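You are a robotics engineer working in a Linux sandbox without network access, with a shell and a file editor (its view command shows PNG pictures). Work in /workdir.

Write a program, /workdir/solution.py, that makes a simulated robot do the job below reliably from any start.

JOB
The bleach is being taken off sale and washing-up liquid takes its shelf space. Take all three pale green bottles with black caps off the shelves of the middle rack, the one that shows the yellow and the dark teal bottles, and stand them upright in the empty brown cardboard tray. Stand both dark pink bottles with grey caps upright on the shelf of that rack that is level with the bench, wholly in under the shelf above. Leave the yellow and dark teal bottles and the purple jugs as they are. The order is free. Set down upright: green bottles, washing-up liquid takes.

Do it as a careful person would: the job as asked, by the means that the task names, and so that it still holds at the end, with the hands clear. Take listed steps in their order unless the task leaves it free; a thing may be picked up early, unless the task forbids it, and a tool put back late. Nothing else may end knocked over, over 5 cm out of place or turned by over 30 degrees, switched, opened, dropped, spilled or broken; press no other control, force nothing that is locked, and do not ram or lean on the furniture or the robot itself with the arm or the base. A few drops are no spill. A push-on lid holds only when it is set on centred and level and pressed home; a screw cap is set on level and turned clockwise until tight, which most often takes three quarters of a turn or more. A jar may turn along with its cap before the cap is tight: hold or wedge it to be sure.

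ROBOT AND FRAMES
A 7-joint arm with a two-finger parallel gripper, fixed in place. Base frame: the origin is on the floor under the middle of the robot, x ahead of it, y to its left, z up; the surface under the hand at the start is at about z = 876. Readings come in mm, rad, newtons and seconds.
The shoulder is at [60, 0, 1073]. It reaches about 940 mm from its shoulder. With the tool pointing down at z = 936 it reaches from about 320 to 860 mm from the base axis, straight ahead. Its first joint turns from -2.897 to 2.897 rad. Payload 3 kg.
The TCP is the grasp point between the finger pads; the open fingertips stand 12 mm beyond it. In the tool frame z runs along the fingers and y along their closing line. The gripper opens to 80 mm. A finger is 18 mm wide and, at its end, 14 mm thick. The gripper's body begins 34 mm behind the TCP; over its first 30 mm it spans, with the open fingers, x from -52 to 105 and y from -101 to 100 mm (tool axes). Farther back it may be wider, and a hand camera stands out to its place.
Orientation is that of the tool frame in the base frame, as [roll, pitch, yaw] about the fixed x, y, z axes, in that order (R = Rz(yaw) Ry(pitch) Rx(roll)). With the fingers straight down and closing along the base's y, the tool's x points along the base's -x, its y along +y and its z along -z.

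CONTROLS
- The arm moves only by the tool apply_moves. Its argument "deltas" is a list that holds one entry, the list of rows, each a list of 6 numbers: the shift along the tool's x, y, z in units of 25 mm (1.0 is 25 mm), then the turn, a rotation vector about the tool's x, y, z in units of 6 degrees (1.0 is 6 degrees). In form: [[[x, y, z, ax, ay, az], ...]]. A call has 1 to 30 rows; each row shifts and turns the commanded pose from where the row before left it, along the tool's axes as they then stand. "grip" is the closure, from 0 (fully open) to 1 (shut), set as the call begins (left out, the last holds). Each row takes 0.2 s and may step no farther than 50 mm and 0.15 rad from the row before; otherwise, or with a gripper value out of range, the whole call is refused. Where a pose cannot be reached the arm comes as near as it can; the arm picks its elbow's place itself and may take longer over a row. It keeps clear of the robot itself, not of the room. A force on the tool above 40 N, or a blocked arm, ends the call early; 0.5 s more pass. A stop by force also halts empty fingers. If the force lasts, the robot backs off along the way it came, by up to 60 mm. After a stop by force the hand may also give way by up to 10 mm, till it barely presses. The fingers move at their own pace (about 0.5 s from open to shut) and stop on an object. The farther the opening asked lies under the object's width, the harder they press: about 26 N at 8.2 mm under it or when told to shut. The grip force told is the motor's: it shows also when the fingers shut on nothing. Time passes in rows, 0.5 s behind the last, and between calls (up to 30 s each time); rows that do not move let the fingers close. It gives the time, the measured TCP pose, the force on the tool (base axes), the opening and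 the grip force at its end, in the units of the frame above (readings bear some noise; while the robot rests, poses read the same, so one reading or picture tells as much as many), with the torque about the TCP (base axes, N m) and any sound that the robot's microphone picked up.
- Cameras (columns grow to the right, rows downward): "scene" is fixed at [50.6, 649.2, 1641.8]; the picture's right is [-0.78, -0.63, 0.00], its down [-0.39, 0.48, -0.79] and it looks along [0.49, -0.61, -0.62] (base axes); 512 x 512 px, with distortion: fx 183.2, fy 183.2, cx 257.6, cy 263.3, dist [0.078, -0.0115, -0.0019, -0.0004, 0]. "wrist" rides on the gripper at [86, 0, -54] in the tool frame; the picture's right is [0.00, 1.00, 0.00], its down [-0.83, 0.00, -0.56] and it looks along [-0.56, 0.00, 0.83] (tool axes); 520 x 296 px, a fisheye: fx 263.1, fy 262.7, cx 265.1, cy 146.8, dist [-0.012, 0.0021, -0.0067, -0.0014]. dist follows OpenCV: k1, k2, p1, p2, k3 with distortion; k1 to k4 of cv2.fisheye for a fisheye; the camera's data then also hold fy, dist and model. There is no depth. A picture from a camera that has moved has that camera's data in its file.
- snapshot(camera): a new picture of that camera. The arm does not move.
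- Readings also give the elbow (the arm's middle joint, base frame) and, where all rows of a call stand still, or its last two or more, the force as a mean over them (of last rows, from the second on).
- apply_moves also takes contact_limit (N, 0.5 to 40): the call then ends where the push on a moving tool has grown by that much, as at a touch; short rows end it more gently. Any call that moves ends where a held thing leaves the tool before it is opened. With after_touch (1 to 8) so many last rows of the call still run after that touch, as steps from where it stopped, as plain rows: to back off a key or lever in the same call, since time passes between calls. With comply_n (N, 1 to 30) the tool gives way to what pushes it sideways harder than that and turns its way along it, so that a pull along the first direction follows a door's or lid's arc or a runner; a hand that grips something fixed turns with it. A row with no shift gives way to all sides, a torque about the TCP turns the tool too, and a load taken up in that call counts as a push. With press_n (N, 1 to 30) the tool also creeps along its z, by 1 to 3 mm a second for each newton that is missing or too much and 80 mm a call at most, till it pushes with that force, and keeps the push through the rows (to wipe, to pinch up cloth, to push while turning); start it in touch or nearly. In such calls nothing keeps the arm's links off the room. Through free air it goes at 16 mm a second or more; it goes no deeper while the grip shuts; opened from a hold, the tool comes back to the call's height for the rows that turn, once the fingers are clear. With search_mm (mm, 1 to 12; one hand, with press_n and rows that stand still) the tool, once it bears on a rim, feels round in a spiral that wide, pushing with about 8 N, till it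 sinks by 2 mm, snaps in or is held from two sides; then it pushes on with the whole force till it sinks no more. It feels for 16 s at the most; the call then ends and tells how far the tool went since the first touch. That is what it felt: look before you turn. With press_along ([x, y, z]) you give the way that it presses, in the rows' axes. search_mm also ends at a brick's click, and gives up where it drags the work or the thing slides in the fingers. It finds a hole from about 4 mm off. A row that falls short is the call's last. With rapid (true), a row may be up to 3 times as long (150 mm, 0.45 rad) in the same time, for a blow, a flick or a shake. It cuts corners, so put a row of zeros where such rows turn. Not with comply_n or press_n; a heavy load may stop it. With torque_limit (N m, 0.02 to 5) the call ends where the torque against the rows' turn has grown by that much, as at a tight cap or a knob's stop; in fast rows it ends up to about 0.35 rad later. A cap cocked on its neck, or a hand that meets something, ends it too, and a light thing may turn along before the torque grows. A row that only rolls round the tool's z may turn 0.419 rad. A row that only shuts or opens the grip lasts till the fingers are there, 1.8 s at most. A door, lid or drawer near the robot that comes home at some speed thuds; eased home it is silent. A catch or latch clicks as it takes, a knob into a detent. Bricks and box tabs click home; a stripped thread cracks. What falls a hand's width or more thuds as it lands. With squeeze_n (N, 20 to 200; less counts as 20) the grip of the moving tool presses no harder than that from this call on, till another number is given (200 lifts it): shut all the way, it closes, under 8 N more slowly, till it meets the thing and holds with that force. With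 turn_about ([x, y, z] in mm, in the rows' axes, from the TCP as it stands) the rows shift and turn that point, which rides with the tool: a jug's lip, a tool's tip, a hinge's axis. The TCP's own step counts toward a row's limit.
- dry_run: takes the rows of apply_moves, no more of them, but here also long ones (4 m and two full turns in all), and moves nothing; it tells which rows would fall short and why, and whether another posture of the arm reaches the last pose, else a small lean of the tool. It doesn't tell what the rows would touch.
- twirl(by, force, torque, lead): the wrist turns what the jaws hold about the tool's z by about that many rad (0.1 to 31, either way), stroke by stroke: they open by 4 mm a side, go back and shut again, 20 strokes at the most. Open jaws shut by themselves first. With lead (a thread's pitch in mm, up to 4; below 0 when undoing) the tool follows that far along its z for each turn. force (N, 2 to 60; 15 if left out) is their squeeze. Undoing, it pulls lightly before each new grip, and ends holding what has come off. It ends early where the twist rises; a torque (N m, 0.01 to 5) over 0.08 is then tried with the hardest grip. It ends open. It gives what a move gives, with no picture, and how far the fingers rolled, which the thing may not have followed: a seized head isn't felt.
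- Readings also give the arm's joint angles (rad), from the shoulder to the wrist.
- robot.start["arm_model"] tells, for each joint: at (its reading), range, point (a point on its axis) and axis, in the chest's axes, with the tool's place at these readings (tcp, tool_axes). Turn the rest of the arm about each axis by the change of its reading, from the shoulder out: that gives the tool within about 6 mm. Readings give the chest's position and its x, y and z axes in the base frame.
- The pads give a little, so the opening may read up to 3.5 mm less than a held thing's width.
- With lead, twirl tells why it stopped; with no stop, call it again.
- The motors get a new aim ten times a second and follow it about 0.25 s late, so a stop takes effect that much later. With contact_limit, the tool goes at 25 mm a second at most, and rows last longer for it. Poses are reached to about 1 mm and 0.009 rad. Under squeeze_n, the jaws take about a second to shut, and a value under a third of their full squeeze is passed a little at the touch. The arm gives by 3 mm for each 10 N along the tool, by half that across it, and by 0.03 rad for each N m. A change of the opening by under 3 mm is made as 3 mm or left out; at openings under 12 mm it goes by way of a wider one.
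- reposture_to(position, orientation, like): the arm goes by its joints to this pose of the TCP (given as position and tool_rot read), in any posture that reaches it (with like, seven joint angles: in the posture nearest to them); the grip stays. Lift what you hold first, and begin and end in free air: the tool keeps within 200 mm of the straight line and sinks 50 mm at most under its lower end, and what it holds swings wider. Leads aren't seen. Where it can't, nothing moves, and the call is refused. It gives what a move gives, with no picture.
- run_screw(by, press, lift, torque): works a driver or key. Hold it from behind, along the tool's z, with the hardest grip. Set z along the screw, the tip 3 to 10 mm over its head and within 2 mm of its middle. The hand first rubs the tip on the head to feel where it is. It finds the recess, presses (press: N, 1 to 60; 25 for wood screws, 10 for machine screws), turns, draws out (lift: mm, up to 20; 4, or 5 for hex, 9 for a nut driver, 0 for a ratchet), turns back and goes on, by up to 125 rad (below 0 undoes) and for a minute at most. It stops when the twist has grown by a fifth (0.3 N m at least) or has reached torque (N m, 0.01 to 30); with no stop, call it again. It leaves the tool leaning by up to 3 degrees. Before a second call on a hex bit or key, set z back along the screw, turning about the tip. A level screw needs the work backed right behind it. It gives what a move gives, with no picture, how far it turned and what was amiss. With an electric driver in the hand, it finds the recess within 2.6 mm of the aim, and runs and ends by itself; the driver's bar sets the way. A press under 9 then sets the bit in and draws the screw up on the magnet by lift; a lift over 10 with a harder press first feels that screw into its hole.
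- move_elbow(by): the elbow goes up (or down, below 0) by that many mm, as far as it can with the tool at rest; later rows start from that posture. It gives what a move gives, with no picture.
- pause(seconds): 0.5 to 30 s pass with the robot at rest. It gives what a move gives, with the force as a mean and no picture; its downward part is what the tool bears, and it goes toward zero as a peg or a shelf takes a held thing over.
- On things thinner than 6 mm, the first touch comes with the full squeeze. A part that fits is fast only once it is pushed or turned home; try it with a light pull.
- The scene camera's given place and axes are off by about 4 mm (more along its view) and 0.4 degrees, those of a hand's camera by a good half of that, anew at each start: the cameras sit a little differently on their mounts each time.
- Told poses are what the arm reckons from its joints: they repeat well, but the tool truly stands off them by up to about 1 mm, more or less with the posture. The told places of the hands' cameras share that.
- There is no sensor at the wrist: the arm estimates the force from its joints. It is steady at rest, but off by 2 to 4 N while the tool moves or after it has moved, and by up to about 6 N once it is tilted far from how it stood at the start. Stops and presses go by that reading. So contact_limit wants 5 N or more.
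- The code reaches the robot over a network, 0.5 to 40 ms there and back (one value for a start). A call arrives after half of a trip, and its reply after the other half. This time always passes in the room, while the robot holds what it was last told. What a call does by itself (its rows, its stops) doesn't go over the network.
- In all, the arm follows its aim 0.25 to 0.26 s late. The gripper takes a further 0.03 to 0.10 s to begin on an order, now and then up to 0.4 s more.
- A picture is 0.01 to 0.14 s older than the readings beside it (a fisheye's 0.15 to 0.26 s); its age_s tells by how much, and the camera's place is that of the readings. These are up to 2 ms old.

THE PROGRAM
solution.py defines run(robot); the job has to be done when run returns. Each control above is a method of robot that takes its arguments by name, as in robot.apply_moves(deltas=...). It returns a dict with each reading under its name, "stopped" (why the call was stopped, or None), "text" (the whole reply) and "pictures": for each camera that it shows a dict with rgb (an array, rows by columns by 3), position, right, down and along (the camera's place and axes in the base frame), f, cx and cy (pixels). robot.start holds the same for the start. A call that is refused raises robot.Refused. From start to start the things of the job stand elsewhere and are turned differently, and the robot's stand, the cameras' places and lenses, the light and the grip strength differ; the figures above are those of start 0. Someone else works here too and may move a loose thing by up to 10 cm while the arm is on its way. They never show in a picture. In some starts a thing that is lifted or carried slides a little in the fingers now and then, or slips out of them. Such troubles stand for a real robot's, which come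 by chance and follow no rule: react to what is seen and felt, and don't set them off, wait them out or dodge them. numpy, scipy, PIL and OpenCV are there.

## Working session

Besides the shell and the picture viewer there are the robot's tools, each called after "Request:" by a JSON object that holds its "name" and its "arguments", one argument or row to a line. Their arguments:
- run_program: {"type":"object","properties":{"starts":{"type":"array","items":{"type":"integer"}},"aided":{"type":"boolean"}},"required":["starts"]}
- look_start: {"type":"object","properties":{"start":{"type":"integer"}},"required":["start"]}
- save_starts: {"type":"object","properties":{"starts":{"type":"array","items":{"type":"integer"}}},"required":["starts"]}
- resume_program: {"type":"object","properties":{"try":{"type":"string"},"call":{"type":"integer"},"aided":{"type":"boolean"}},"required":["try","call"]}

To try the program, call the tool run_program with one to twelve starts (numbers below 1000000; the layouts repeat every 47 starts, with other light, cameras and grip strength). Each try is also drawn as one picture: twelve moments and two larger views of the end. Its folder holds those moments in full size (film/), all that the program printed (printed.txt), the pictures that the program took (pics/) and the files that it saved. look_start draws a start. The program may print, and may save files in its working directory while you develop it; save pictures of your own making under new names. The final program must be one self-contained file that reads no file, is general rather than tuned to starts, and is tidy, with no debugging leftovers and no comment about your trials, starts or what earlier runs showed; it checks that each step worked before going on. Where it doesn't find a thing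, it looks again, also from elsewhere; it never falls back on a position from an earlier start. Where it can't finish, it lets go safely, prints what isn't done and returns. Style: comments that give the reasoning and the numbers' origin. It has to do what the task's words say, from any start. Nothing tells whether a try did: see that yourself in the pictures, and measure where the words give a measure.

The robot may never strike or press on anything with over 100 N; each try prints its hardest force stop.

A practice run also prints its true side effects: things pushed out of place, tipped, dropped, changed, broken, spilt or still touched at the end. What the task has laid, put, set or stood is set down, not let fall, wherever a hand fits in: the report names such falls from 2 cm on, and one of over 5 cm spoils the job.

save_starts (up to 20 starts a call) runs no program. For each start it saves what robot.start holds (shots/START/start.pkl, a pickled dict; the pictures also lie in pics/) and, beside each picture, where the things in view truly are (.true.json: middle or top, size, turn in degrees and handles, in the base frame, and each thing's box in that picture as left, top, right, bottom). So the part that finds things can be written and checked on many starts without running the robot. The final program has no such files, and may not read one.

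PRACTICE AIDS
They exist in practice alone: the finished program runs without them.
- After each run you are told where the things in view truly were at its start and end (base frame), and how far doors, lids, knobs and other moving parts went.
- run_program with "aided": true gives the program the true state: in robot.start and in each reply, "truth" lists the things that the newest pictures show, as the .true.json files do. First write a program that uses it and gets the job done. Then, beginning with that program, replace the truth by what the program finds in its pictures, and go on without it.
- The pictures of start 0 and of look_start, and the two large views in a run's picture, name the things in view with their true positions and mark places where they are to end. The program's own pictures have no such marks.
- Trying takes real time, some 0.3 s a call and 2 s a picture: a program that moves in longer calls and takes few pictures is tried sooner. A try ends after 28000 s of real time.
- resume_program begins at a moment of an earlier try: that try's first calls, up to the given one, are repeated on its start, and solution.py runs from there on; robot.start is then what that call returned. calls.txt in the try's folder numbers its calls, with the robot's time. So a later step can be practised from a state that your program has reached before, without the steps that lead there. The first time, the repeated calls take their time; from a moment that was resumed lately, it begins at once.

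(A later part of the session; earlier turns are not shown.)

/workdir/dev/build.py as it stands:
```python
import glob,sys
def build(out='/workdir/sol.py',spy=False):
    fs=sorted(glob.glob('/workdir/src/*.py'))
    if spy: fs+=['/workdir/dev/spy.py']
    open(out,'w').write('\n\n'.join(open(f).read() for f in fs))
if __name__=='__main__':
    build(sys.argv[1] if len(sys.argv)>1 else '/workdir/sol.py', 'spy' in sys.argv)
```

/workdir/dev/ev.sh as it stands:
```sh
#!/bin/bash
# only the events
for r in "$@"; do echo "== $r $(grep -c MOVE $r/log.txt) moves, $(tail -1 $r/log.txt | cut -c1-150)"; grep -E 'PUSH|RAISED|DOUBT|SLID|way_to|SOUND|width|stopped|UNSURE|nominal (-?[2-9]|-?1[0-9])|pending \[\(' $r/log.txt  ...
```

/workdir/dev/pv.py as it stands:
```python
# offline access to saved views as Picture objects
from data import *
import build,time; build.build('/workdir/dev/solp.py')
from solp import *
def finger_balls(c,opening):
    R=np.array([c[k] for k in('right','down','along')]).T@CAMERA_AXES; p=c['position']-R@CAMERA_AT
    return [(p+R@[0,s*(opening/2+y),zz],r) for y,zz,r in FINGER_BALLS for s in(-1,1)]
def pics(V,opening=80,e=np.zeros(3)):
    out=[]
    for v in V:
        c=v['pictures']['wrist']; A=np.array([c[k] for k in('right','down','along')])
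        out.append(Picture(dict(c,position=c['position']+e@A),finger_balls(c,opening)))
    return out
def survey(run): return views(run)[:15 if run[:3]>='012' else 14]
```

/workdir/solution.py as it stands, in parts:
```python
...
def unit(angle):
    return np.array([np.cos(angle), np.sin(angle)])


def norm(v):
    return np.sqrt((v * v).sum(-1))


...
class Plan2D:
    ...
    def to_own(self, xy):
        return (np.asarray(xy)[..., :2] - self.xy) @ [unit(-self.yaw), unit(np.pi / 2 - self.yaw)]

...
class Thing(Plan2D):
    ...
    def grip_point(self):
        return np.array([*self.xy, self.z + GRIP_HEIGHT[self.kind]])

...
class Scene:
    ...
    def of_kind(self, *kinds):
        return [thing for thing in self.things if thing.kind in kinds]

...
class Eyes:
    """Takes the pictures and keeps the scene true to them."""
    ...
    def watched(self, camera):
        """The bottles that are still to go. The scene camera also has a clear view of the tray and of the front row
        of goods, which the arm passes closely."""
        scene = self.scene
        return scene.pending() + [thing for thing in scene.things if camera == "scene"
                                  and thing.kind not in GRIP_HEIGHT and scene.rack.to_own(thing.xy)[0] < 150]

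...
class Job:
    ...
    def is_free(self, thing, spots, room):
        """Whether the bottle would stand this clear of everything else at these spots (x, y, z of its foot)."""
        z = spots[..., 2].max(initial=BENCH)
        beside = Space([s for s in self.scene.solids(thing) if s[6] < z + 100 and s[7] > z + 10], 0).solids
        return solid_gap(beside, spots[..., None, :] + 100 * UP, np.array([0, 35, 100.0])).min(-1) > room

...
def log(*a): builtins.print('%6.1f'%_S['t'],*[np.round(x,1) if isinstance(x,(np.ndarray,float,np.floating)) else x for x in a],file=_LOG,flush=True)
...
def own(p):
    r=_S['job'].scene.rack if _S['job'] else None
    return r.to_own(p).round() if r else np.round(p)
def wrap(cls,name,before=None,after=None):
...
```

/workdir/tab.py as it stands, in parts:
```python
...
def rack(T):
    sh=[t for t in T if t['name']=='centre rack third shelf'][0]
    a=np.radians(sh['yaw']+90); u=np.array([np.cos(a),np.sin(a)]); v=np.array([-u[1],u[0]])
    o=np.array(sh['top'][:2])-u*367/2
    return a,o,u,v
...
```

Request:
{"name": "run_program", "arguments": {
  "starts": [59,0,2,6,8,23],
  "aided": true
}}

```text
start 59: the program ran to its end; ended at 978 s after 540 calls; force stops 0; side effects: none; picture: runs/029_start59/film.png
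truly, at the start (base frame, mm): bleach bottle middle [793.0, -39.0, 976.0], turned 116.0 degrees; tray top [389.0, 222.0, 880.0], turned 34.0 degrees; bleach bottle middle [846.0, 155.0, 976.0], turned -12.0 degrees; bleach bottle middle [720.0, 285.0, 1350.0], turned 121.0 degrees; washing-up liquid bottle middle [280.0, -241.0, 982.0], turned 141.0 degrees; centre rack third shelf top [759.0, 214.0, 876.0], turned -90.0 degrees; washing-up liquid bottle middle [260.0, 543.0, 982.0], turned -22.0 degrees; price card middle [566.0, 431.0, 1583.0], turned -90.0 degrees; bathroom cleaner cap middle [631.0, 316.0, 1475.0], turned -88.0 degrees; bathroom cleaner bottle middle [631.0, 316.0, 1363.0], turned -88.0 degrees
truly, at the end (base frame, mm): bleach bottle middle [443.0, 315.0, 980.0], turned 151.0 degrees; tray top [389.0, 222.0, 880.0], turned 34.0 degrees; bleach bottle middle [498.0, 241.0, 980.0], turned -64.0 degrees; bleach bottle middle [337.0, 129.0, 980.0], turned -66.0 degrees; washing-up liquid bottle middle [650.0, 269.0, 982.0], turned -81.0 degrees; centre rack third shelf top [759.0, 214.0, 876.0], turned -90.0 degrees; washing-up liquid bottle middle [652.0, -85.0, 982.0], turned -160.0 degrees; price card middle [566.0, -102.0, 1583.0], turned -90.0 degrees; floor cleaner cap middle [628.0, -128.0, 1489.0], turned -98.0 degrees; floor cleaner jug middle [627.0, -134.0, 1371.0], turned -98.0 degrees; lavender washing powder box middle [603.0, -150.0, 1713.0], turned -91.0 degrees; lemon washing powder box middle [601.0, 10.0, 1713.0], turned -89.0 degrees; price card middle [566.0, -205.0, 1215.0], turned -90.0 degrees; lemon washing powder box middle [603.0, 164.0, 1713.0], turned -90.0 degrees; floor cleaner cap middle [835.0, -130.0, 1489.0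], turned -94.0 degrees; floor cleaner jug middle [835.0, -136.0, 1371.0], turned -94.0 degrees
truly, parts that move: spray bottle trigger turns from 0 (shut) to 20 (open) degrees: -0 at the start, -0 to -0 on the way, -0 at the end
Looking again: a bottle slipped out of the fingers.
Done: all five bottles are seen in their places.

start 0: the program ran to its end; ended at 716 s after 435 calls; force stops 0; side effects: none; picture: runs/029_start0/film.png
truly, at the start (base frame, mm): bleach bottle middle [906.0, -222.0, 976.0], turned 15.0 degrees; tray top [412.0, 163.0, 880.0], turned -178.0 degrees; bleach bottle middle [892.0, 71.0, 976.0], turned -87.0 degrees; bleach bottle middle [772.0, 125.0, 1350.0], turned -55.0 degrees; washing-up liquid bottle middle [309.0, -309.0, 982.0], turned -170.0 degrees; centre rack third shelf top [858.0, 215.0, 876.0], turned -90.0 degrees; washing-up liquid bottle middle [486.0, 566.0, 982.0], turned 71.0 degrees; washing-up liquid cap middle [309.0, -309.0, 1084.0], turned -170.0 degrees; price card middle [666.0, -102.0, 1583.0], turned -90.0 degrees
truly, at the end (base frame, mm): bleach bottle middle [507.0, 120.0, 980.0], turned -61.0 degrees; tray top [412.0, 163.0, 880.0], turned -178.0 degrees; bleach bottle middle [509.0, 212.0, 980.0], turned -156.0 degrees; bleach bottle middle [313.0, 206.0, 980.0], turned 93.0 degrees; washing-up liquid bottle middle [751.0, -87.0, 983.0], turned -178.0 degrees; centre rack third shelf top [858.0, 215.0, 876.0], turned -90.0 degrees; washing-up liquid bottle middle [756.0, 263.0, 982.0], turned -33.0 degrees; price card middle [666.0, -102.0, 1583.0], turned -90.0 degrees; floor cleaner cap middle [728.0, -128.0, 1489.0], turned -98.0 degrees; floor cleaner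 jug middle [727.0, -133.0, 1371.0], turned -98.0 degrees; lavender washing powder box middle [703.0, -150.0, 1713.0], turned -90.0 degrees; lemon washing powder box middle [701.0, 10.0, 1713.0], turned -89.0 degrees; price card middle [666.0, -205.0, 1215.0], turned -90.0 degrees; lemon washing powder box middle [703.0, 164.0, 1713.0], turned -90.0 degrees; floor cleaner cap middle [935.0, -130.0, 1489.0], turned -94.0 degrees; floor cleaner jug middle [935.0, -135.0, 1371.0], turned -94.0 degrees
truly, parts that move: spray bottle trigger turns from 0 (shut) to 20 (open) degrees: -0 at the start, -0 to -0 on the way, -0 at the end
Done: all five bottles are seen in their places.

start 2: the program ran to its end; ended at 656 s after 350 calls; force stops 0; side effects: none; picture: runs/029_start2/film.png
truly, at the start (base frame, mm): bleach bottle middle [754.0, 530.0, 976.0], turned -83.0 degrees; tray top [95.0, 544.0, 880.0], turned -147.0 degrees; bleach bottle middle [472.0, 815.0, 976.0], turned 138.0 degrees; bleach bottle middle [407.0, 658.0, 1350.0], turned -110.0 degrees; washing-up liquid bottle middle [437.0, 331.0, 982.0], turned -85.0 degrees; centre rack third shelf top [385.0, 829.0, 876.0], turned -45.0 degrees; washing-up liquid bottle middle [17.0, 830.0, 982.0], turned -146.0 degrees; price card middle [473.0, 470.0, 1583.0], turned -45.0 degrees; floor cleaner cap middle [535.0, 495.0, 1489.0], turned -53.0 degrees; floor cleaner jug middle [538.0, 491.0, 1371.0], turned -53.0 degrees; price card middle [545.0, 397.0, 1215.0], turned -45.0 degrees; washing-up liquid cap middle [437.0, 331.0, 1084.0], turned -85.0 degrees; lavender washing powder box middle [532.0, 462.0, 1713.0], turned -45.0 degrees
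truly, at the end (base frame, mm): bleach bottle middle [70.0, 589.0, 980.0], turned -134.0 degrees; bleach bottle middle [-14.0, 529.0, 980.0], turned -169.0 degrees; bleach bottle middle [118.0, 507.0, 980.0], turned -45.0 degrees; washing-up liquid bottle middle [519.0, 544.0, 982.0], turned -102.0 degrees; centre rack third shelf top [385.0, 829.0, 876.0], turned -45.0 degrees; washing-up liquid bottle middle [310.0, 756.0, 982.0], turned -143.0 degrees; price card middle [473.0, 470.0, 1583.0], turned -45.0 degrees; floor cleaner cap middle [535.0, 495.0, 1489.0], turned -53.0 degrees; floor cleaner jug middle [538.0, 491.0, 1371.0], turned -53.0 degrees; lavender washing powder box middle [532.0, 462.0, 1713.0], turned -45.0 degrees; lemon washing powder box middle [418.0, 573.0, 1713.0], turned -44.0 degrees; price card middle [545.0, 397.0, 1215.0], turned -45.0 degrees; lemon washing powder box middle [310.0, 684.0, 1713.0], turned -45.0 degrees; floor cleaner jug middle [686.0, 636.0, 1371.0], turned -49.0 degrees; floor cleaner cap middle [544.0, 793.0, 1489.0], turned -49.0 degrees
truly, parts that move: spray bottle trigger turns from 0 (shut) to 20 (open) degrees: -0 at the start, -0 to -0 on the way, -0 at the end
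Done: all five bottles are seen in their places.

start 6: the program ran to its end; ended at 964 s after 576 calls; force stops 0; side effects: none; picture: runs/029_start6/film.png
truly, at the start (base frame, mm): bleach bottle middle [868.0, -205.0, 976.0], turned -70.0 degrees; tray top [487.0, 55.0, 880.0], turned -68.0 degrees; bleach bottle middle [889.0, 3.0, 976.0], turned -65.0 degrees; bleach bottle middle [835.0, -188.0, 1350.0], turned -86.0 degrees; washing-up liquid bottle middle [350.0, -437.0, 982.0], turned -140.0 degrees; centre rack third shelf top [858.0, 15.0, 876.0], turned -90.0 degrees; washing-up liquid bottle middle [503.0, 427.0, 982.0], turned 83.0 degrees; price card middle [666.0, 231.0, 1583.0], turned -90.0 degrees; bathroom cleaner cap middle [731.0, 116.0, 1475.0], turned -88.0 degrees; toilet cleaner cap middle [722.0, 275.0, 1444.0], turned -93.0 degrees; bathroom cleaner bottle middle [731.0, 116.0, 1363.0], turned -88.0 degrees
truly, at the end (base frame, mm): bleach bottle middle [568.0, -11.0, 980.0], turned -109.0 degrees; tray top [487.0, 55.0, 880.0], turned -68.0 degrees; bleach bottle middle [476.0, -51.0, 980.0], turned -129.0 degrees; bleach bottle middle [448.0, 40.0, 980.0], turned -147.0 degrees; washing-up liquid bottle middle [755.0, 89.0, 982.0], turned -135.0 degrees; centre rack third shelf top [858.0, 15.0, 876.0], turned -90.0 degrees; washing-up liquid bottle middle [757.0, -12.0, 982.0], turned 80.0 degrees; price card middle [666.0, -302.0, 1583.0], turned -90.0 degrees; floor cleaner cap middle [728.0, -328.0, 1489.0], turned -98.0 degrees; floor cleaner jug middle [727.0, -333.0, 1371.0], turned -98.0 degrees; lavender washing powder box middle [703.0, -350.0, 1713.0], turned -90.0 degrees; lemon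 washing powder box middle [701.0, -190.0, 1713.0], turned -89.0 degrees; price card middle [666.0, -405.0, 1215.0], turned -90.0 degrees; lemon washing powder box middle [703.0, -36.0, 1713.0], turned -90.0 degrees; floor cleaner cap middle [935.0, -330.0, 1489.0], turned -94.0 degrees; floor cleaner jug middle [935.0, -335.0, 1371.0], turned -94.0 degrees
truly, parts that move: spray bottle trigger turns from 0 (shut) to 20 (open) degrees: -0 at the start, -0 to -0 on the way, -0 at the end
Done: all five bottles are seen in their places.

start 8: the program ran to its end; ended at 756 s after 442 calls; force stops 0; side effects: none; picture: runs/029_start8/film.png
truly, at the start (base frame, mm): bleach bottle middle [826.0, -322.0, 976.0], turned 173.0 degrees; tray top [441.0, 222.0, 880.0], turned 61.0 degrees; bleach bottle middle [870.0, 59.0, 976.0], turned 5.0 degrees; bleach bottle middle [678.0, 122.0, 1350.0], turned 65.0 degrees; washing-up liquid bottle middle [285.0, -417.0, 982.0], turned -166.0 degrees; centre rack third shelf top [808.0, 165.0, 876.0], turned -90.0 degrees; washing-up liquid bottle middle [312.0, 618.0, 982.0], turned 143.0 degrees; price card middle [616.0, -152.0, 1583.0], turned -90.0 degrees; floor cleaner cap middle [678.0, -178.0, 1489.0], turned -98.0 degrees; floor cleaner jug middle [677.0, -183.0, 1371.0], turned -98.0 degrees; bleach cap middle [678.0, 122.0, 1446.0], turned 65.0 degrees; lemon washing powder box middle [651.0, -40.0, 1713.0], turned -89.0 degrees; price card middle [616.0, -255.0, 1215.0], turned -90.0 degrees; lavender washing powder box middle [653.0, -200.0, 1713.0], turned -90.0 degrees; lemon washing powder box middle [653.0, 114.0, 1713.0], turned -90.0 degrees; bathroom cleaner cap middle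 [681.0, 266.0, 1475.0], turned -88.0 degrees
truly, at the end (base frame, mm): bleach bottle middle [477.0, 203.0, 980.0], turned 144.0 degrees; bleach bottle middle [448.0, 332.0, 980.0], turned 1.0 degrees; bleach bottle middle [398.0, 245.0, 980.0], turned 47.0 degrees; washing-up liquid bottle middle [705.0, 215.0, 982.0], turned -154.0 degrees; centre rack third shelf top [808.0, 165.0, 876.0], turned -90.0 degrees; washing-up liquid bottle middle [701.0, -136.0, 982.0], turned 13.0 degrees; price card middle [616.0, -152.0, 1583.0], turned -90.0 degrees; floor cleaner cap middle [678.0, -178.0, 1489.0], turned -98.0 degrees; floor cleaner jug middle [677.0, -183.0, 1371.0], turned -98.0 degrees; lavender washing powder box middle [653.0, -200.0, 1713.0], turned -90.0 degrees; lemon washing powder box middle [651.0, -40.0, 1713.0], turned -89.0 degrees; price card middle [616.0, -255.0, 1215.0], turned -90.0 degrees; lemon washing powder box middle [653.0, 114.0, 1713.0], turned -90.0 degrees; floor cleaner cap middle [885.0, -180.0, 1489.0], turned -94.0 degrees; floor cleaner jug middle [885.0, -185.0, 1371.0], turned -94.0 degrees
truly, parts that move: spray bottle trigger turns from 0 (shut) to 20 (open) degrees: -0 at the start, -0 to -0 on the way, -0 at the end
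Done: all five bottles are seen in their places.

start 23: the program ran to its end; ended at 946 s after 548 calls; force stops 0; side effects: none; picture: runs/029_start23/film.png
truly, at the start (base frame, mm): bleach bottle middle [887.0, -95.0, 976.0], turned 101.0 degrees; tray top [394.0, 212.0, 880.0], turned -86.0 degrees; bleach bottle middle [758.0, 353.0, 976.0], turned -58.0 degrees; bleach bottle middle [680.0, 159.0, 1350.0], turned 173.0 degrees; washing-up liquid bottle middle [371.0, -199.0, 982.0], turned -87.0 degrees; centre rack third shelf top [759.0, 215.0, 876.0], turned -90.0 degrees; washing-up liquid bottle middle [343.0, 632.0, 982.0], turned 41.0 degrees; price card middle [566.0, -102.0, 1583.0], turned -90.0 degrees; floor cleaner cap middle [628.0, -128.0, 1489.0], turned -98.0 degrees; floor cleaner jug middle [627.0, -133.0, 1371.0], turned -98.0 degrees; price card middle [566.0, -205.0, 1215.0], turned -90.0 degrees; lavender washing powder box middle [603.0, -150.0, 1713.0], turned -90.0 degrees; lemon washing powder box middle [601.0, 10.0, 1713.0], turned -89.0 degrees; washing-up liquid cap middle [371.0, -199.0, 1084.0], turned -87.0 degrees; bleach cap middle [680.0, 159.0, 1446.0], turned 173.0 degrees; floor cleaner cap middle [835.0, -130.0, 1489.0], turned -94.0 degrees
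truly, at the end (base frame, mm): bleach bottle middle [447.0, 123.0, 980.0], turned -158.0 degrees; tray top [394.0, 212.0, 880.0], turned -86.0 degrees; bleach bottle middle [443.0, 220.0, 980.0], turned -20.0 degrees; bleach bottle middle [356.0, 112.0, 980.0], turned -111.0 degrees; washing-up liquid bottle middle [654.0, -85.0, 982.0], turned -106.0 degrees; centre rack third shelf top [759.0, 215.0, 876.0], turned -90.0 degrees; washing-up liquid bottle middle [649.0, 260.0, 982.0], turned -50.0 degrees; price card middle [566.0, -102.0, 1583.0], turned -90.0 degrees; floor cleaner cap middle [628.0, -128.0, 1489.0], turned -98.0 degrees; floor cleaner jug middle [627.0, -133.0, 1371.0], turned -98.0 degrees; lavender washing powder box middle [603.0, -150.0, 1713.0], turned -90.0 degrees; lemon washing powder box middle [601.0, 10.0, 1713.0], turned -89.0 degrees; price card middle [566.0, -205.0, 1215.0], turned -90.0 degrees; lemon washing powder box middle [603.0, 164.0, 1713.0], turned -90.0 degrees; floor cleaner cap middle [835.0, -130.0, 1489.0], turned -94.0 degrees; floor cleaner jug middle [835.0, -135.0, 1371.0], turned -94.0 degrees
truly, parts that move: spray bottle trigger turns from 0 (shut) to 20 (open) degrees: -0 at the start, -0 to -0 on the way, -0 at the end
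Looking again: no way was left for the bottle in the hand.
Done: all five bottles are seen in their places.
```

```bash
cd /workdir && dev/ev.sh runs/029_*; grep -E "MOVE|put|PRINT" runs/029_start23/log.txt | cut -c1-170
```

```text
== runs/029_start0 5 moves,  716.0 PRINT Done: all five bottles are seen in their places.
 105.5 PUSH [ 225. -146.] stroke [ 204. -204.] [ 228. -138.] yaw 70.0 len 166 cpu 11.5
== runs/029_start2 6 moves,  655.6 PRINT Done: all five bottles are seen in their places.
 357.5 RAISED follow Strayed the arm cannot keep to its path at [231.  -7.] 1105.4 F [-2.3 -3.9  1.4]
== runs/029_start23 6 moves,  946.0 PRINT Done: all five bottles are seen in their places.
 451.3 RAISED follow Strayed the arm cannot keep to its path at [ 268. -444.] 1085.3 F [ 1.   0.6 -5.4]
 451.3 way_to 1 [-119.  -99.] cpu 4.4
 464.0 RAISED follow Strayed the arm cannot keep to its path at [ 273. -443.] 1085.1 F [ 1.4  0.4 -5.3]
 464.0 way_to 1 [-119.  -99.] cpu 3.9
 477.7 RAISED follow Strayed the arm cannot keep to its path at [ 264. -446.] 1084.8 F [ 0.9  0.5 -5.9]
 477.7 way_to 1 [-119.  -99.] cpu 4.8
 488.1 RAISED follow Strayed the arm cannot keep to its path at [ 269. -445.] 1085.9 F [ 1.3 -0.1 -4.2]
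 488.1 way_to 1 [-119.  -99.] cpu 5.3
 502.0 RAISED follow Strayed the arm cannot keep to its path at [ 268. -445.] 1085.2 F [ 1.6  0.3 -5.4]
 502.0 way_to 1 [-119.  -99.] cpu 4.5
 515.1 RAISED follow Strayed the arm cannot keep to its path at [ 271. -444.] 1085.4 F [ 1.8  0.4 -6.6]
 515.1 way_to 1 [-119.  -99.] cpu 5.1
 528.6 RAISED follow Strayed the arm cannot keep to its path at [ 271. -444.] 1085.1 F [ 1.1  1.8 -4.8]
 528.6 way_to 1 [-119.  -99.] cpu 2.9
 537.4 RAISED follow Strayed the arm cannot keep to its path at [ 270. -444.] 1086.0 F [ 0.7  1.5 -4.5]
 537.4 RAISED carry Trouble no way was left for the bottle in the hand at [ 270. -444.] 1086.0 F [ 0.7  1.5 -4.5]
 748.6 RAISED follow Strayed the arm cannot keep to its path at [-296. -488.] 1442.9 F [ 0.9  1.3 -5.8]
 748.6 way_to 1 [-120.  -96.] cpu 0.8
 788.1    put green [-120.  -96.] tcp above nominal 2.2 
 789.3    SLID [ 4.  3. -3.] tilt 0 w 37.6 at [-121.  -97.] 1080.3
== runs/029_start59 6 moves,  978.4 PRINT Done: all five bottles are seen in their places.
 141.6 stopped stopped in row 22: the held thing left the tool; the commanded pose is now the measured one F [-0.9 -0.7 -1.9] z 1102.0
 141.6    width 0.0 F [-0.9 -0.7 -1.9] at [127. -25.] 1102.0
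 141.6    SLID [ 18. -14. -27.] tilt 1 w 0.0 at [127. -25.] 1102.0
 141.6 RAISED follow Slipped a bottle slipped out of the fingers at [127. -25.] 1102.0 F [-0.9 -0.7 -1.9]
 143.9 DOUBT wrist 29  tcp [127. -25.] 1102.0 about [127. -25.] now [('green', [144.0, -39.0], 'err 2.1')]
 421.0 RAISED follow Strayed the arm cannot keep to its path at [ 239. -209.] 1091.4 F [-1.4  0.  -6.5]
 421.0 way_to 1 None cpu 10.5
 421.0 way_to 5 [-124.   98.] cpu 7.8
 689.4    put green [-231.  -88.] tcp above nominal 2.0 
== runs/029_start6 5 moves,  964.1 PRINT Done: all five bottles are seen in their places.
 255.3 DOUBT wrist 45  tcp [-224.   24.] 1079.6 about [-224.   24.] now [('green', [-307.0, -97.0], 'err 119.9')]
 349.3 PUSH [ 199. -222.] stroke [ 141. -249.] [ 223. -202.] yaw 46.0 len 150 cpu 9.9
 603.8 DOUBT wrist 94  tcp [-100.  -31.] 1078.2 about [-100.  -31.] now []
== runs/029_start8 5 moves,  755.9 PRINT Done: all five bottles are seen in their places.
 192.3 DOUBT wrist 31  tcp [-136.   32.] 1079.1 about [-136.   32.] now [('green', [-94.0, 82.0], 'err 64.7')]
 103.0 MOVE green [188. 138.] 876.0 -> [-126.   -3.] up [-0.98, 0.0, -0.17] len 148 95 cpu 3.9
 173.3    put green [-127.   -3.] tcp above nominal 0.2 
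 177.8 MOVE green [112. -56.] 1250.0 -> [-213. -106.] up [-0.93, -0.0, -0.37] len 164 74 cpu 3.0
 245.3    put green [-213. -106.] tcp above nominal -0.1 
 250.3 MOVE pink [-229.  414.] 876.0 -> [85. 50.] up [-0.93, 0.0, -0.37] len 97 89 cpu 4.0
 327.8    put pink [85. 48.] tcp above nominal -0.4 
 332.4 MOVE green [ 320. -312.] 876.0 -> [-119.  -99.] up [-0.96, -0.0, -0.28] len 252 371 cpu 19.5
 539.9    put green [ 270. -444.] tcp above nominal -0.4 
 543.2 PRINT Looking again: no way was left for the bottle in the hand.
 638.3 MOVE green [ 271. -445.] 876.0 -> [-120.  -96.] up [-0.96, 0.0, -0.28] len 208 209 cpu 25.0
 788.1    put green [-120.  -96.] tcp above nominal 2.2 
 792.7 MOVE pink [-198. -414.] 876.0 -> [  85. -300.] up [-1.0, 0.0, -0.07] len 126 45 cpu 3.4
 847.5    put pink [  85. -301.] tcp above nominal -0.2 
 946.0 PRINT Done: all five bottles are seen in their places.
```

```bash
cd /workdir/dev && cat show.py | head -40; OMP_NUM_THREADS=1 python3 show.py 029_start6:45,94 029_start8:31 029_start59:29
```

```text
# python3 dev/show.py run:n,n,...  -> pictures with the believed outlines and the class map
from pv import *
def load(run,n):
    v=pickle.load(open(f'/workdir/runs/{run}/v{n:03d}.pkl','rb')); v['n']=n; cam=list(v['pictures'])[0]
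    sp=Space([],v['w'],v['load']); C=sp.centres(*frames(v['q']))[0]; r=sp.ball[:,0]+norm(sp.ball[:,1:])
    m=(cam=='scene')|(sp.link<4)|(sp.link==7)&(sp.local[:,2]>-30)
    p=Picture(v['pictures'][cam],zip(C[m],r[m])); p.remount(*v['mount'])
    p.classify(*(v['colours'] or (np.median(p.tint[::4,::4],(0,1)),np.median(p.light))))
    sc=Scene(np.zeros(3)); sc.rack=v['rack'] and Plan2D(*v['rack']); sc.cards=v['cards']; sc.things=[Thing(*t) for t in v['things']]
    return v,p,sc
def draw(v,p,sc,kinds=('green','pink','tray')):
    im=(255*(p.lens['rgb']/255)**.6).astype(np.uint8); H,W=im.shape[:2]
    sh=np.uint8(np.dstack([p.shares['pink']+.6*p.shares['tray'],p.shares['green']+.4*p.shares['tray'],.3*(1-p.full_size(p.open))]).clip(0,1)*200)
    for th in sc.of_kind(*kinds):
        m,a_,w=skin(th.kind,1.0); x,y=p.pixels(np.c_[th.to_base(m[:,:2]),m[:,2]+th.z][None]); M=np.zeros((H,W),np.uint8); x=(x[0]+.5).astype(int); y=(y[0]+.5).astype(int); ok=(x>=0)&(x<W)&(y>=0)&(y<H); M[y[ok],x[ok]]=1
        M=cv2.morphologyEx(M,cv2.MORPH_CLOSE,np.ones((7,7))); b=M>cv2.erode(M,np.ones((3,3))); im[b]=sh[b]=[255,255,0]
    if H<300: return [im[::-1,::-1,::-1].copy(),sh[::-1,::-1,::-1].copy()]
    return [np.pad(x[130:426,:,::-1],((0,0),(4,4),(0,0))) for x in(im,sh)]
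if __name__=='__main__':
    ims=[]
    for a in sys.argv[1:]:
        run,idx=a.split(':')
        for n in map(int,idx.split(',')): ims+=draw(*load(run,n))
    mont(ims,'/workdir/pics/t.png',4,.78,1)
```

View /workdir/pics/t.png

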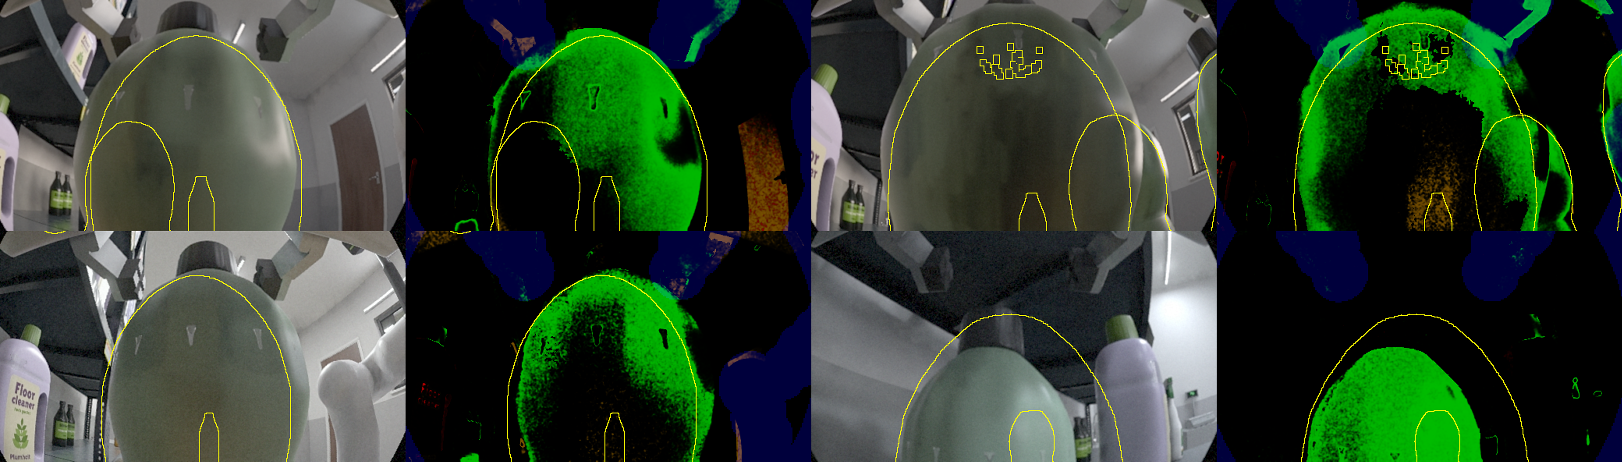

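```bash
cd /workdir/dev && awk '$1>425 && $1<470' ../runs/029_start23/trace.txt | awk '{printf "%6.1f q", $1; for(i=2;i<=8;i++) printf " %6.2f",$i; printf "  p %6.1f %6.1f %6.1f\n",$9,$10,$11}'; cat t43.py | head -30; cat t32.py
```

```text
 425.7 q  -0.44   0.72   0.24   1.60  -0.61  -0.47   0.32  p  868.4 -113.7 1087.3
 428.5 q  -0.38   0.71   0.16   1.60  -0.50  -0.48   0.28  p  870.8 -129.5 1087.7
 429.4 q  -0.33   0.71   0.09   1.58  -0.54  -0.48   0.36  p  870.7 -129.6 1087.9
 434.2 q  -0.16   0.71  -0.14   1.61  -0.21  -0.48   0.26  p  866.2 -185.4 1085.1
 435.1 q  -0.11   0.72  -0.24   1.60  -0.28  -0.48   0.38  p  866.9 -185.4 1085.4
 437.7 q  -0.04   0.73  -0.32   1.61  -0.16  -0.47   0.34  p  863.0 -203.1 1085.4
 438.5 q   0.02   0.74  -0.41   1.60  -0.20  -0.47   0.44  p  863.4 -203.1 1085.3
 441.6 q   0.11   0.75  -0.52   1.65  -0.05  -0.47   0.41  p  854.0 -213.6 1085.0
 442.7 q   0.15   0.76  -0.58   1.64  -0.11  -0.47   0.50  p  854.4 -213.6 1085.2
 445.3 q   0.25   0.77  -0.68   1.69   0.02  -0.45   0.46  p  843.3 -221.5 1085.5
 446.2 q   0.25   0.77  -0.68   1.69   0.02  -0.45   0.46  p  843.3 -221.5 1085.5
 448.1 q   0.29   0.78  -0.73   1.73   0.08  -0.45   0.46  p  834.1 -226.6 1085.7
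 449.1 q   0.29   0.78  -0.73   1.73   0.08  -0.45   0.46  p  834.1 -226.7 1085.8
 450.4 q   0.31   0.78  -0.75   1.73   0.10  -0.45   0.45  p  833.0 -227.5 1085.0
 451.3 q   0.31   0.78  -0.75   1.73   0.10  -0.45   0.45  p  833.0 -227.2 1085.3
 457.6 q   0.29   0.77  -0.72   1.72   0.07  -0.44   0.45  p  836.7 -221.9 1090.3
 458.6 q   0.29   0.77  -0.72   1.72   0.07  -0.44   0.45  p  836.7 -222.0 1090.2
 460.9 q   0.27   0.78  -0.70   1.71   0.05  -0.45   0.45  p  839.4 -225.6 1085.5
 461.8 q   0.27   0.78  -0.70   1.70   0.06  -0.45   0.45  p  840.2 -224.6 1085.4
 463.1 q   0.27   0.78  -0.71   1.71   0.07  -0.45   0.45  p  837.6 -226.5 1085.3
 464.0 q   0.27   0.78  -0.71   1.71   0.07  -0.45   0.45  p  837.7 -226.5 1085.1
from off import *
np.set_printoptions(precision=2)
tr=np.loadtxt('/workdir/runs/027_start59/trace.txt')
j=saved('027_start59_1'); sc=j.scene
j.arm.q=tr[np.argmin(abs(tr[:,0]-595.3)),1:8]
m=j.choose(); th,approach,spot,carry=m.args
sp=Space(sc.solids(),OPEN)
def why(sp,q):
    R,P=frames(q); C=sp.centres(R,P); n,b,k,d=sp.near(C,40); o=np.argsort(d)[:2]
    return 'ag %.0f'%agility(R,P)[0][0],[(int(sp.link[b[i]]),sp.local[b[i]].round().tolist(),sc.rack.to_own(sp.solids[k[i]][:2]).round().tolist(),round(sp.solids[k[i]][7]-876),round(d[i],1)) for i in o]
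for q in approach: print(q,sc.rack.to_own(tool_pose(q)[0]).round(),tool_pose(q)[0][2].round(),*why(sp,q))
path=respace(approach,STEP/2); q=j.arm.q
for planned,p,R in list(zip(path,*tool_pose(path)))[:14]:
    q,miss=solve_ik(p,R,q,6,spare=0.); print('own',q[0]-planned,miss,sp.gap(q),sp.gap(planned))
from again import *
np.set_printoptions(suppress=True,precision=1,linewidth=200)
run=sys.argv[1]; G=surveys(run)[int(sys.argv[2]) if len(sys.argv)>2 else 0]; e,sc,T=redo(G)
pickle.dump((sc.rack.xy,sc.rack.yaw,sc.cards,sc.clutter,[(t.kind,t.xy,t.z,t.yaw) for t in sc.things],G[-1]['q']),open('/tmp/scene_'+'_'.join(sys.argv[1:])+'.pkl','wb'))
print(sc.rack.to_own(SHOULDER),[(t.kind,sc.rack.to_own(t.xy).round().tolist(),t.z) for t in sc.things],sc.cards)
```

```bash
cd /workdir && grep -n "" runs/029_start23/calls.txt | awk -F'[ :]+' 'NR>1' | sed -n '255,300p' | cut -c1-150
```

```text
256:256 403.2 s apply_moves
257:257 404.2 s pause
258:258 404.2 s snapshot
259:259 406.0 s apply_moves
260:260 412.8 s apply_moves
261:261 414.6 s apply_moves
262:262 415.6 s reposture_to
263:263 421.3 s apply_moves
264:264 422.2 s reposture_to
265:265 424.8 s apply_moves
266:266 425.7 s reposture_to
267:267 428.5 s apply_moves
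268:268 429.4 s reposture_to
269:269 434.2 s apply_moves
270:270 435.1 s reposture_to
271:271 437.7 s apply_moves
272:272 438.5 s reposture_to
273:273 441.6 s apply_moves
274:274 442.7 s reposture_to
275:275 445.3 s apply_moves
276:276 446.2 s reposture_to
277:277 448.1 s apply_moves
278:278 449.1 s reposture_to
279:279 450.4 s apply_moves
280:280 451.3 s reposture_to
281:281 457.6 s apply_moves
282:282 458.6 s reposture_to
283:283 460.9 s apply_moves
284:284 461.8 s reposture_to
285:285 463.1 s apply_moves
286:286 464.0 s reposture_to
287:287 470.6 s apply_moves
288:288 472.0 s apply_moves
289:289 472.8 s reposture_to
290:290 474.6 s apply_moves
291:291 475.5 s reposture_to
292:292 476.9 s apply_moves
293:293 477.7 s reposture_to
294:294 484.2 s apply_moves
295:295 485.0 s reposture_to
296:296 487.3 s apply_moves
297:297 488.1 s reposture_to
298:298 495.4 s apply_moves
299:299 496.4 s reposture_to
300:300 498.7 s apply_moves
301:301 499.7 s reposture_to
```

```bash
cd /workdir && cat > dev/shake.py <<'E'
# development only: after the first survey one thing is believed to be elsewhere, and the checks stay blind till late
_K={'done':False,'thing':None,'blind':False}
def _shake(out,self):
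    if _K['done']: return
    _K['done']=True
    rng=np.random.default_rng(int(abs(self.arm.robot.start['pictures']['scene']['rgb'].sum())))
    sc=self.scene; mode=rng.choice(['pink','green','tray']); _K['near']=rng.choice([130,200,300])
    for _ in range(200):
        th=rng.choice(sc.of_kind(mode)); d=rng.uniform(30,100)*unit(rng.uniform(0,7)); xy=th.xy+d; u,v=sc.rack.to_own(xy)
        if mode=='tray':
            if u>-170 or u<-330 or min(norm(p.xy-xy) for p in sc.of_kind('pink'))<230: continue
        elif not self.is_free(th,np.r_[xy,th.z][None],25)[0] or mode=='green' and (u<45 or u>230) or u<-380: continue
        log('SHAKE',mode,own(th.xy),'believed',own(xy),'blind till',_K['near']); th.xy=xy; _K.update(thing=th,blind=True); break
wrap(Job,'survey',after=_shake)
_check=Eyes.check
def _blind(self,camera,things=None,held=None):
    th=_K['thing']
    if _K['blind'] and th in self.scene.things:
        if (held is not None and norm(self.arm.p[:2]-th.xy)<150+_K['near']) if th.kind=='tray' else (held is None and things is None and norm(self.arm.p-th.grip_point())<_K['near']):
            _K['blind']=False; log('SHAKE seen from',own(self.arm.p),self.arm.p[2])
        else:
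            things=[t for t in things or self.watched(camera) if t is not th]
            if not things: return True
    return _check(self,camera,things,held)
Eyes.check=_blind
E
python3 dev/build.py solution.py spy && cat dev/shake.py >> solution.py && sed -i 's/PUSH|RAISED/SHAKE|PUSH|RAISED/' dev/ev.sh
```

```text
(no output)
```

Request:
{"name": "run_program", "arguments": {
  "starts": [54,56,61,63,73,78],
  "aided": true
}}

```text
start 54: the program ran to its end; ended at 744 s after 447 calls; force stops 0; side effects: none; picture: runs/030_start54/film.png
truly, at the start (base frame, mm): bleach bottle middle [897.0, -286.0, 976.0], turned -91.0 degrees; tray top [553.0, 17.0, 880.0], turned 2.0 degrees; bleach bottle middle [800.0, 24.0, 976.0], turned -172.0 degrees; bleach bottle middle [760.0, -98.0, 1350.0], turned -28.0 degrees; washing-up liquid bottle middle [379.0, -296.0, 982.0], turned -88.0 degrees; centre rack third shelf top [909.0, 64.0, 876.0], turned -90.0 degrees; washing-up liquid bottle middle [507.0, 192.0, 982.0], turned -13.0 degrees; price card middle [716.0, 281.0, 1583.0], turned -90.0 degrees
truly, at the end (base frame, mm): bleach bottle middle [646.0, -25.0, 980.0], turned -98.0 degrees; tray top [553.0, 17.0, 880.0], turned 2.0 degrees; bleach bottle middle [647.0, 68.0, 980.0], turned 127.0 degrees; bleach bottle middle [552.0, -28.0, 980.0], turned -64.0 degrees; washing-up liquid bottle middle [801.0, 117.0, 983.0], turned -148.0 degrees; centre rack third shelf top [909.0, 64.0, 876.0], turned -90.0 degrees; washing-up liquid bottle middle [802.0, -236.0, 982.0], turned -73.0 degrees; price card middle [716.0, -252.0, 1583.0], turned -90.0 degrees; floor cleaner cap middle [778.0, -278.0, 1489.0], turned -98.0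 degrees; floor cleaner jug middle [777.0, -284.0, 1371.0], turned -98.0 degrees; lavender washing powder box middle [753.0, -300.0, 1713.0], turned -91.0 degrees; lemon washing powder box middle [751.0, -140.0, 1713.0], turned -89.0 degrees; price card middle [716.0, -355.0, 1215.0], turned -90.0 degrees; lemon washing powder box middle [753.0, 14.0, 1713.0], turned -90.0 degrees; floor cleaner cap middle [985.0, -280.0, 1489.0], turned -94.0 degrees; floor cleaner jug middle [985.0, -286.0, 1371.0], turned -94.0 degrees
truly, parts that move: spray bottle trigger turns from 0 (shut) to 20 (open) degrees: -0 at the start, -0 to -0 on the way, -0 at the end
Looking again: something seems to have been moved.
Done: all five bottles are seen in their places.

start 56: the program ran to its end; ended at 651 s after 429 calls; force stops 0; side effects: none; picture: runs/030_start56/film.png
truly, at the start (base frame, mm): bleach bottle middle [797.0, -305.0, 976.0], turned -31.0 degrees; tray top [526.0, -13.0, 880.0], turned 170.0 degrees; bleach bottle middle [752.0, 91.0, 976.0], turned 100.0 degrees; bleach bottle middle [825.0, 26.0, 1350.0], turned -68.0 degrees; washing-up liquid bottle middle [415.0, -622.0, 982.0], turned 50.0 degrees; centre rack third shelf top [858.0, 15.0, 876.0], turned -90.0 degrees; washing-up liquid bottle middle [581.0, 453.0, 982.0], turned 145.0 degrees; price card middle [666.0, 231.0, 1583.0], turned -90.0 degrees
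truly, at the end (base frame, mm): bleach bottle middle [420.0, -39.0, 980.0], turned 19.0 degrees; bleach bottle middle [610.0, -78.0, 980.0], turned 115.0 degrees; bleach bottle middle [516.0, -58.0, 980.0], turned -42.0 degrees; washing-up liquid bottle middle [754.0, -285.0, 982.0], turned 94.0 degrees; centre rack third shelf top [858.0, 15.0, 876.0], turned -90.0 degrees; washing-up liquid bottle middle [757.0, 40.0, 982.0], turned 113.0 degrees; price card middle [666.0, -302.0, 1583.0], turned -90.0 degrees; floor cleaner cap middle [728.0, -328.0, 1489.0], turned -98.0 degrees; floor cleaner jug middle [727.0, -333.0, 1371.0], turned -98.0 degrees; lavender washing powder box middle [703.0, -350.0, 1713.0], turned -90.0 degrees; lemon washing powder box middle [701.0, -190.0, 1713.0], turned -89.0 degrees; price card middle [666.0, -405.0, 1215.0], turned -90.0 degrees; lemon washing powder box middle [703.0, -36.0, 1713.0], turned -90.0 degrees; floor cleaner cap middle [935.0, -330.0, 1489.0], turned -94.0 degrees; floor cleaner jug middle [935.0, -335.0, 1371.0], turned -94.0 degrees; floor cleaner cap middle [946.0, -124.0, 1489.0], turned -94.0 degrees
truly, parts that move: spray bottle trigger turns from 0 (shut) to 20 (open) degrees: -0 at the start, -0 to -0 on the way, -0 at the end
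Looking again: a bottle slipped out of the fingers.
Done: all five bottles are seen in their places.

start 61: the program ran to its end; ended at 674 s after 403 calls; force stops 0; side effects: none; picture: runs/030_start61/film.png
truly, at the start (base frame, mm): bleach bottle middle [754.0, 303.0, 976.0], turned 28.0 degrees; tray top [246.0, 441.0, 880.0], turned -170.0 degrees; bleach bottle middle [583.0, 540.0, 976.0], turned 47.0 degrees; bleach bottle middle [507.0, 521.0, 1350.0], turned -22.0 degrees; washing-up liquid bottle middle [711.0, 74.0, 982.0], turned -2.0 degrees; centre rack third shelf top [597.0, 617.0, 876.0], turned -45.0 degrees; washing-up liquid bottle middle [15.0, 569.0, 982.0], turned 30.0 degrees; bleach cap middle [507.0, 521.0, 1446.0], turned -22.0 degrees; bathroom cleaner cap middle [435.0, 599.0, 1475.0], turned -43.0 degrees; price card middle [308.0, 635.0, 1583.0], turned -45.0 degrees; bathroom cleaner bottle middle [435.0, 599.0, 1363.0], turned -43.0 degrees; lemon washing powder box middle [523.0, 472.0, 1713.0], turned -45.0 degrees
truly, at the end (base frame, mm): bleach bottle middle [346.0, 416.0, 980.0], turned 79.0 degrees; bleach bottle middle [149.0, 376.0, 980.0], turned -160.0 degrees; bleach bottle middle [253.0, 395.0, 980.0], turned 1.0 degrees; washing-up liquid bottle middle [736.0, 332.0, 983.0], turned 15.0 degrees; centre rack third shelf top [597.0, 617.0, 876.0], turned -45.0 degrees; washing-up liquid bottle middle [486.0, 574.0, 982.0], turned -84.0 degrees; price card middle [685.0, 258.0, 1583.0], turned -45.0 degrees; floor cleaner cap middle [747.0, 283.0, 1489.0], turned -53.0 degrees; floor cleaner jug middle [750.0, 278.0, 1371.0], turned -53.0 degrees; lavender washing powder box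 middle [745.0, 250.0, 1713.0], turned -45.0 degrees; lemon washing powder box middle [630.0, 361.0, 1713.0], turned -44.0 degrees; price card middle [757.0, 185.0, 1215.0], turned -45.0 degrees; lemon washing powder box middle [523.0, 472.0, 1713.0], turned -45.0 degrees; floor cleaner cap middle [894.0, 428.0, 1489.0], turned -49.0 degrees; floor cleaner jug middle [898.0, 424.0, 1371.0], turned -49.0 degrees
truly, parts that move: spray bottle trigger turns from 0 (shut) to 20 (open) degrees: -0 at the start, -0 to -0 on the way, -0 at the end
Done: all five bottles are seen in their places.

start 63: the program ran to its end; ended at 695 s after 435 calls; force stops 0; side effects: none; picture: runs/030_start63/film.png
truly, at the start (base frame, mm): bleach bottle middle [526.0, -726.0, 976.0], turned 25.0 degrees; tray top [573.0, 30.0, 880.0], turned 58.0 degrees; bleach bottle middle [784.0, -301.0, 976.0], turned 68.0 degrees; bleach bottle middle [639.0, -344.0, 1350.0], turned 177.0 degrees; washing-up liquid bottle middle [287.0, -363.0, 982.0], turned -172.0 degrees; centre rack third shelf top [759.0, -314.0, 876.0], turned -135.0 degrees; washing-up liquid bottle middle [786.0, 394.0, 982.0], turned -152.0 degrees; price card middle [399.0, -402.0, 1583.0], turned -135.0 degrees; floor cleaner cap middle [424.0, -464.0, 1489.0], turned -143.0 degrees; floor cleaner jug middle [420.0, -467.0, 1371.0], turned -143.0 degrees; price card middle [327.0, -474.0, 1215.0], turned -135.0 degrees; lavender washing powder box middle [391.0, -462.0, 1713.0], turned -135.0 degrees; lemon washing powder box middle [503.0, -347.0, 1713.0], turned -134.0 degrees; bleach cap middle [639.0, -344.0, 1446.0], turned 177.0 degrees; washing-up liquid cap middle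 [287.0, -363.0, 1084.0], turned -172.0 degrees; lemon washing powder box middle [613.0, -240.0, 1713.0], turned -135.0 degrees
truly, at the end (base frame, mm): bleach bottle middle [659.0, 84.0, 980.0], turned 85.0 degrees; bleach bottle middle [534.0, 56.0, 980.0], turned 45.0 degrees; bleach bottle middle [559.0, -75.0, 980.0], turned -135.0 degrees; washing-up liquid bottle middle [472.0, -451.0, 983.0], turned 172.0 degrees; centre rack third shelf top [759.0, -314.0, 876.0], turned -135.0 degrees; washing-up liquid bottle middle [685.0, -241.0, 982.0], turned 177.0 degrees; price card middle [399.0, -402.0, 1583.0], turned -135.0 degrees; floor cleaner cap middle [424.0, -464.0, 1489.0], turned -143.0 degrees; floor cleaner jug middle [420.0, -467.0, 1371.0], turned -143.0 degrees; lavender washing powder box middle [391.0, -462.0, 1713.0], turned -135.0 degrees; lemon washing powder box middle [503.0, -347.0, 1713.0], turned -134.0 degrees; price card middle [327.0, -474.0, 1215.0], turned -135.0 degrees; lemon washing powder box middle [613.0, -240.0, 1713.0], turned -135.0 degrees; floor cleaner cap middle [569.0, -612.0, 1489.0], turned -139.0 degrees; floor cleaner jug middle [565.0, -615.0, 1371.0], turned -139.0 degrees; floor cleaner cap middle [723.0, -474.0, 1489.0], turned -139.0 degrees
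truly, parts that move: spray bottle trigger turns from 0 (shut) to 20 (open) degrees: -0 at the start, -0 to -0 on the way, -0 at the end; print key slides from 0 (shut) to 4 (open) mm: -0 at the start, -0 to -0 on the way, -0 at the end
Looking again: something seems to have been moved.
Done: all five bottles are seen in their places.

start 73: the program ran to its end; ended at 589 s after 381 calls; force stops 0; side effects: none; picture: runs/030_start73/film.png
truly, at the start (base frame, mm): bleach bottle middle [720.0, 359.0, 976.0], turned 150.0 degrees; tray top [315.0, 263.0, 880.0], turned -37.0 degrees; bleach bottle middle [481.0, 537.0, 976.0], turned -177.0 degrees; bleach bottle middle [657.0, 518.0, 1350.0], turned -76.0 degrees; washing-up liquid bottle middle [591.0, 69.0, 982.0], turned -172.0 degrees; centre rack third shelf top [561.0, 653.0, 876.0], turned -45.0 degrees; washing-up liquid bottle middle [255.0, 636.0, 982.0], turned -34.0 degrees; price card middle [649.0, 293.0, 1583.0], turned -45.0 degrees; lemon washing powder box middle [595.0, 397.0, 1713.0], turned -44.0 degrees; floor cleaner cap middle [711.0, 318.0, 1489.0], turned -53.0 degrees
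truly, at the end (base frame, mm): bleach bottle middle [345.0, 298.0, 980.0], turned -160.0 degrees; tray top [315.0, 263.0, 880.0], turned -37.0 degrees; bleach bottle middle [267.0, 357.0, 980.0], turned 170.0 degrees; bleach bottle middle [419.0, 243.0, 980.0], turned 36.0 degrees; washing-up liquid bottle middle [703.0, 366.0, 982.0], turned 157.0 degrees; centre rack third shelf top [561.0, 653.0, 876.0], turned -45.0 degrees; washing-up liquid bottle middle [453.0, 614.0, 982.0], turned -72.0 degrees; price card middle [649.0, 293.0, 1583.0], turned -45.0 degrees; floor cleaner cap middle [711.0, 318.0, 1489.0], turned -53.0 degrees; floor cleaner jug middle [715.0, 314.0, 1371.0], turned -53.0 degrees; lavender washing powder box middle [709.0, 285.0, 1713.0], turned -45.0 degrees; lemon washing powder box middle [595.0, 397.0, 1713.0], turned -44.0 degrees; price card middle [722.0, 220.0, 1215.0], turned -45.0 degrees; lemon washing powder box middle [487.0, 507.0, 1713.0], turned -45.0 degrees; floor cleaner cap middle [859.0, 463.0, 1489.0], turned -49.0 degrees; floor cleaner jug middle [863.0, 459.0, 1371.0], turned -49.0 degrees
truly, parts that move: spray bottle trigger turns from 0 (shut) to 20 (open) degrees: -0 at the start, -0 to -0 on the way, -0 at the end
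Done: all five bottles are seen in their places.

start 78: the program ran to its end; ended at 745 s after 444 calls; force stops 0; side effects: none; picture: runs/030_start78/film.png
truly, at the start (base frame, mm): bleach bottle middle [347.0, -658.0, 976.0], turned -24.0 degrees; tray top [441.0, 6.0, 880.0], turned -52.0 degrees; bleach bottle middle [756.0, -385.0, 976.0], turned 105.0 degrees; bleach bottle middle [537.0, -325.0, 1350.0], turned -22.0 degrees; washing-up liquid bottle middle [217.0, -279.0, 982.0], turned -101.0 degrees; centre rack third shelf top [688.0, -385.0, 876.0], turned -135.0 degrees; washing-up liquid bottle middle [671.0, 103.0, 982.0], turned -89.0 degrees; price card middle [705.0, -96.0, 1583.0], turned -135.0 degrees; bleach cap middle [537.0, -325.0, 1446.0], turned -22.0 degrees; bathroom cleaner cap middle [670.0, -222.0, 1475.0], turned -133.0 degrees
truly, at the end (base frame, mm): bleach bottle middle [403.0, -22.0, 980.0], turned -107.0 degrees; bleach bottle middle [414.0, 112.0, 980.0], turned 12.0 degrees; bleach bottle middle [537.0, -41.0, 980.0], turned -21.0 degrees; washing-up liquid bottle middle [400.0, -522.0, 982.0], turned -147.0 degrees; centre rack third shelf top [688.0, -385.0, 876.0], turned -135.0 degrees; washing-up liquid bottle middle [653.0, -276.0, 982.0], turned -80.0 degrees; price card middle [328.0, -473.0, 1583.0], turned -135.0 degrees; floor cleaner cap middle [354.0, -534.0, 1489.0], turned -143.0 degrees; floor cleaner jug middle [349.0, -538.0, 1371.0], turned -143.0 degrees; lavender washing powder box middle [320.0, -532.0, 1713.0], turned -135.0 degrees; lemon washing powder box middle [432.0, -418.0, 1713.0], turned -134.0 degrees; price card middle [256.0, -545.0, 1215.0],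 turned -135.0 degrees; lemon washing powder box middle [542.0, -310.0, 1713.0], turned -135.0 degrees; floor cleaner cap middle [499.0, -682.0, 1489.0], turned -139.0 degrees; floor cleaner jug middle [494.0, -686.0, 1371.0], turned -139.0 degrees; floor cleaner cap middle [652.0, -544.0, 1489.0], turned -139.0 degrees
truly, parts that move: spray bottle trigger turns from 0 (shut) to 20 (open) degrees: -0 at the start, -0 to -0 on the way, -0 at the end
Done: all five bottles are seen in their places.
```

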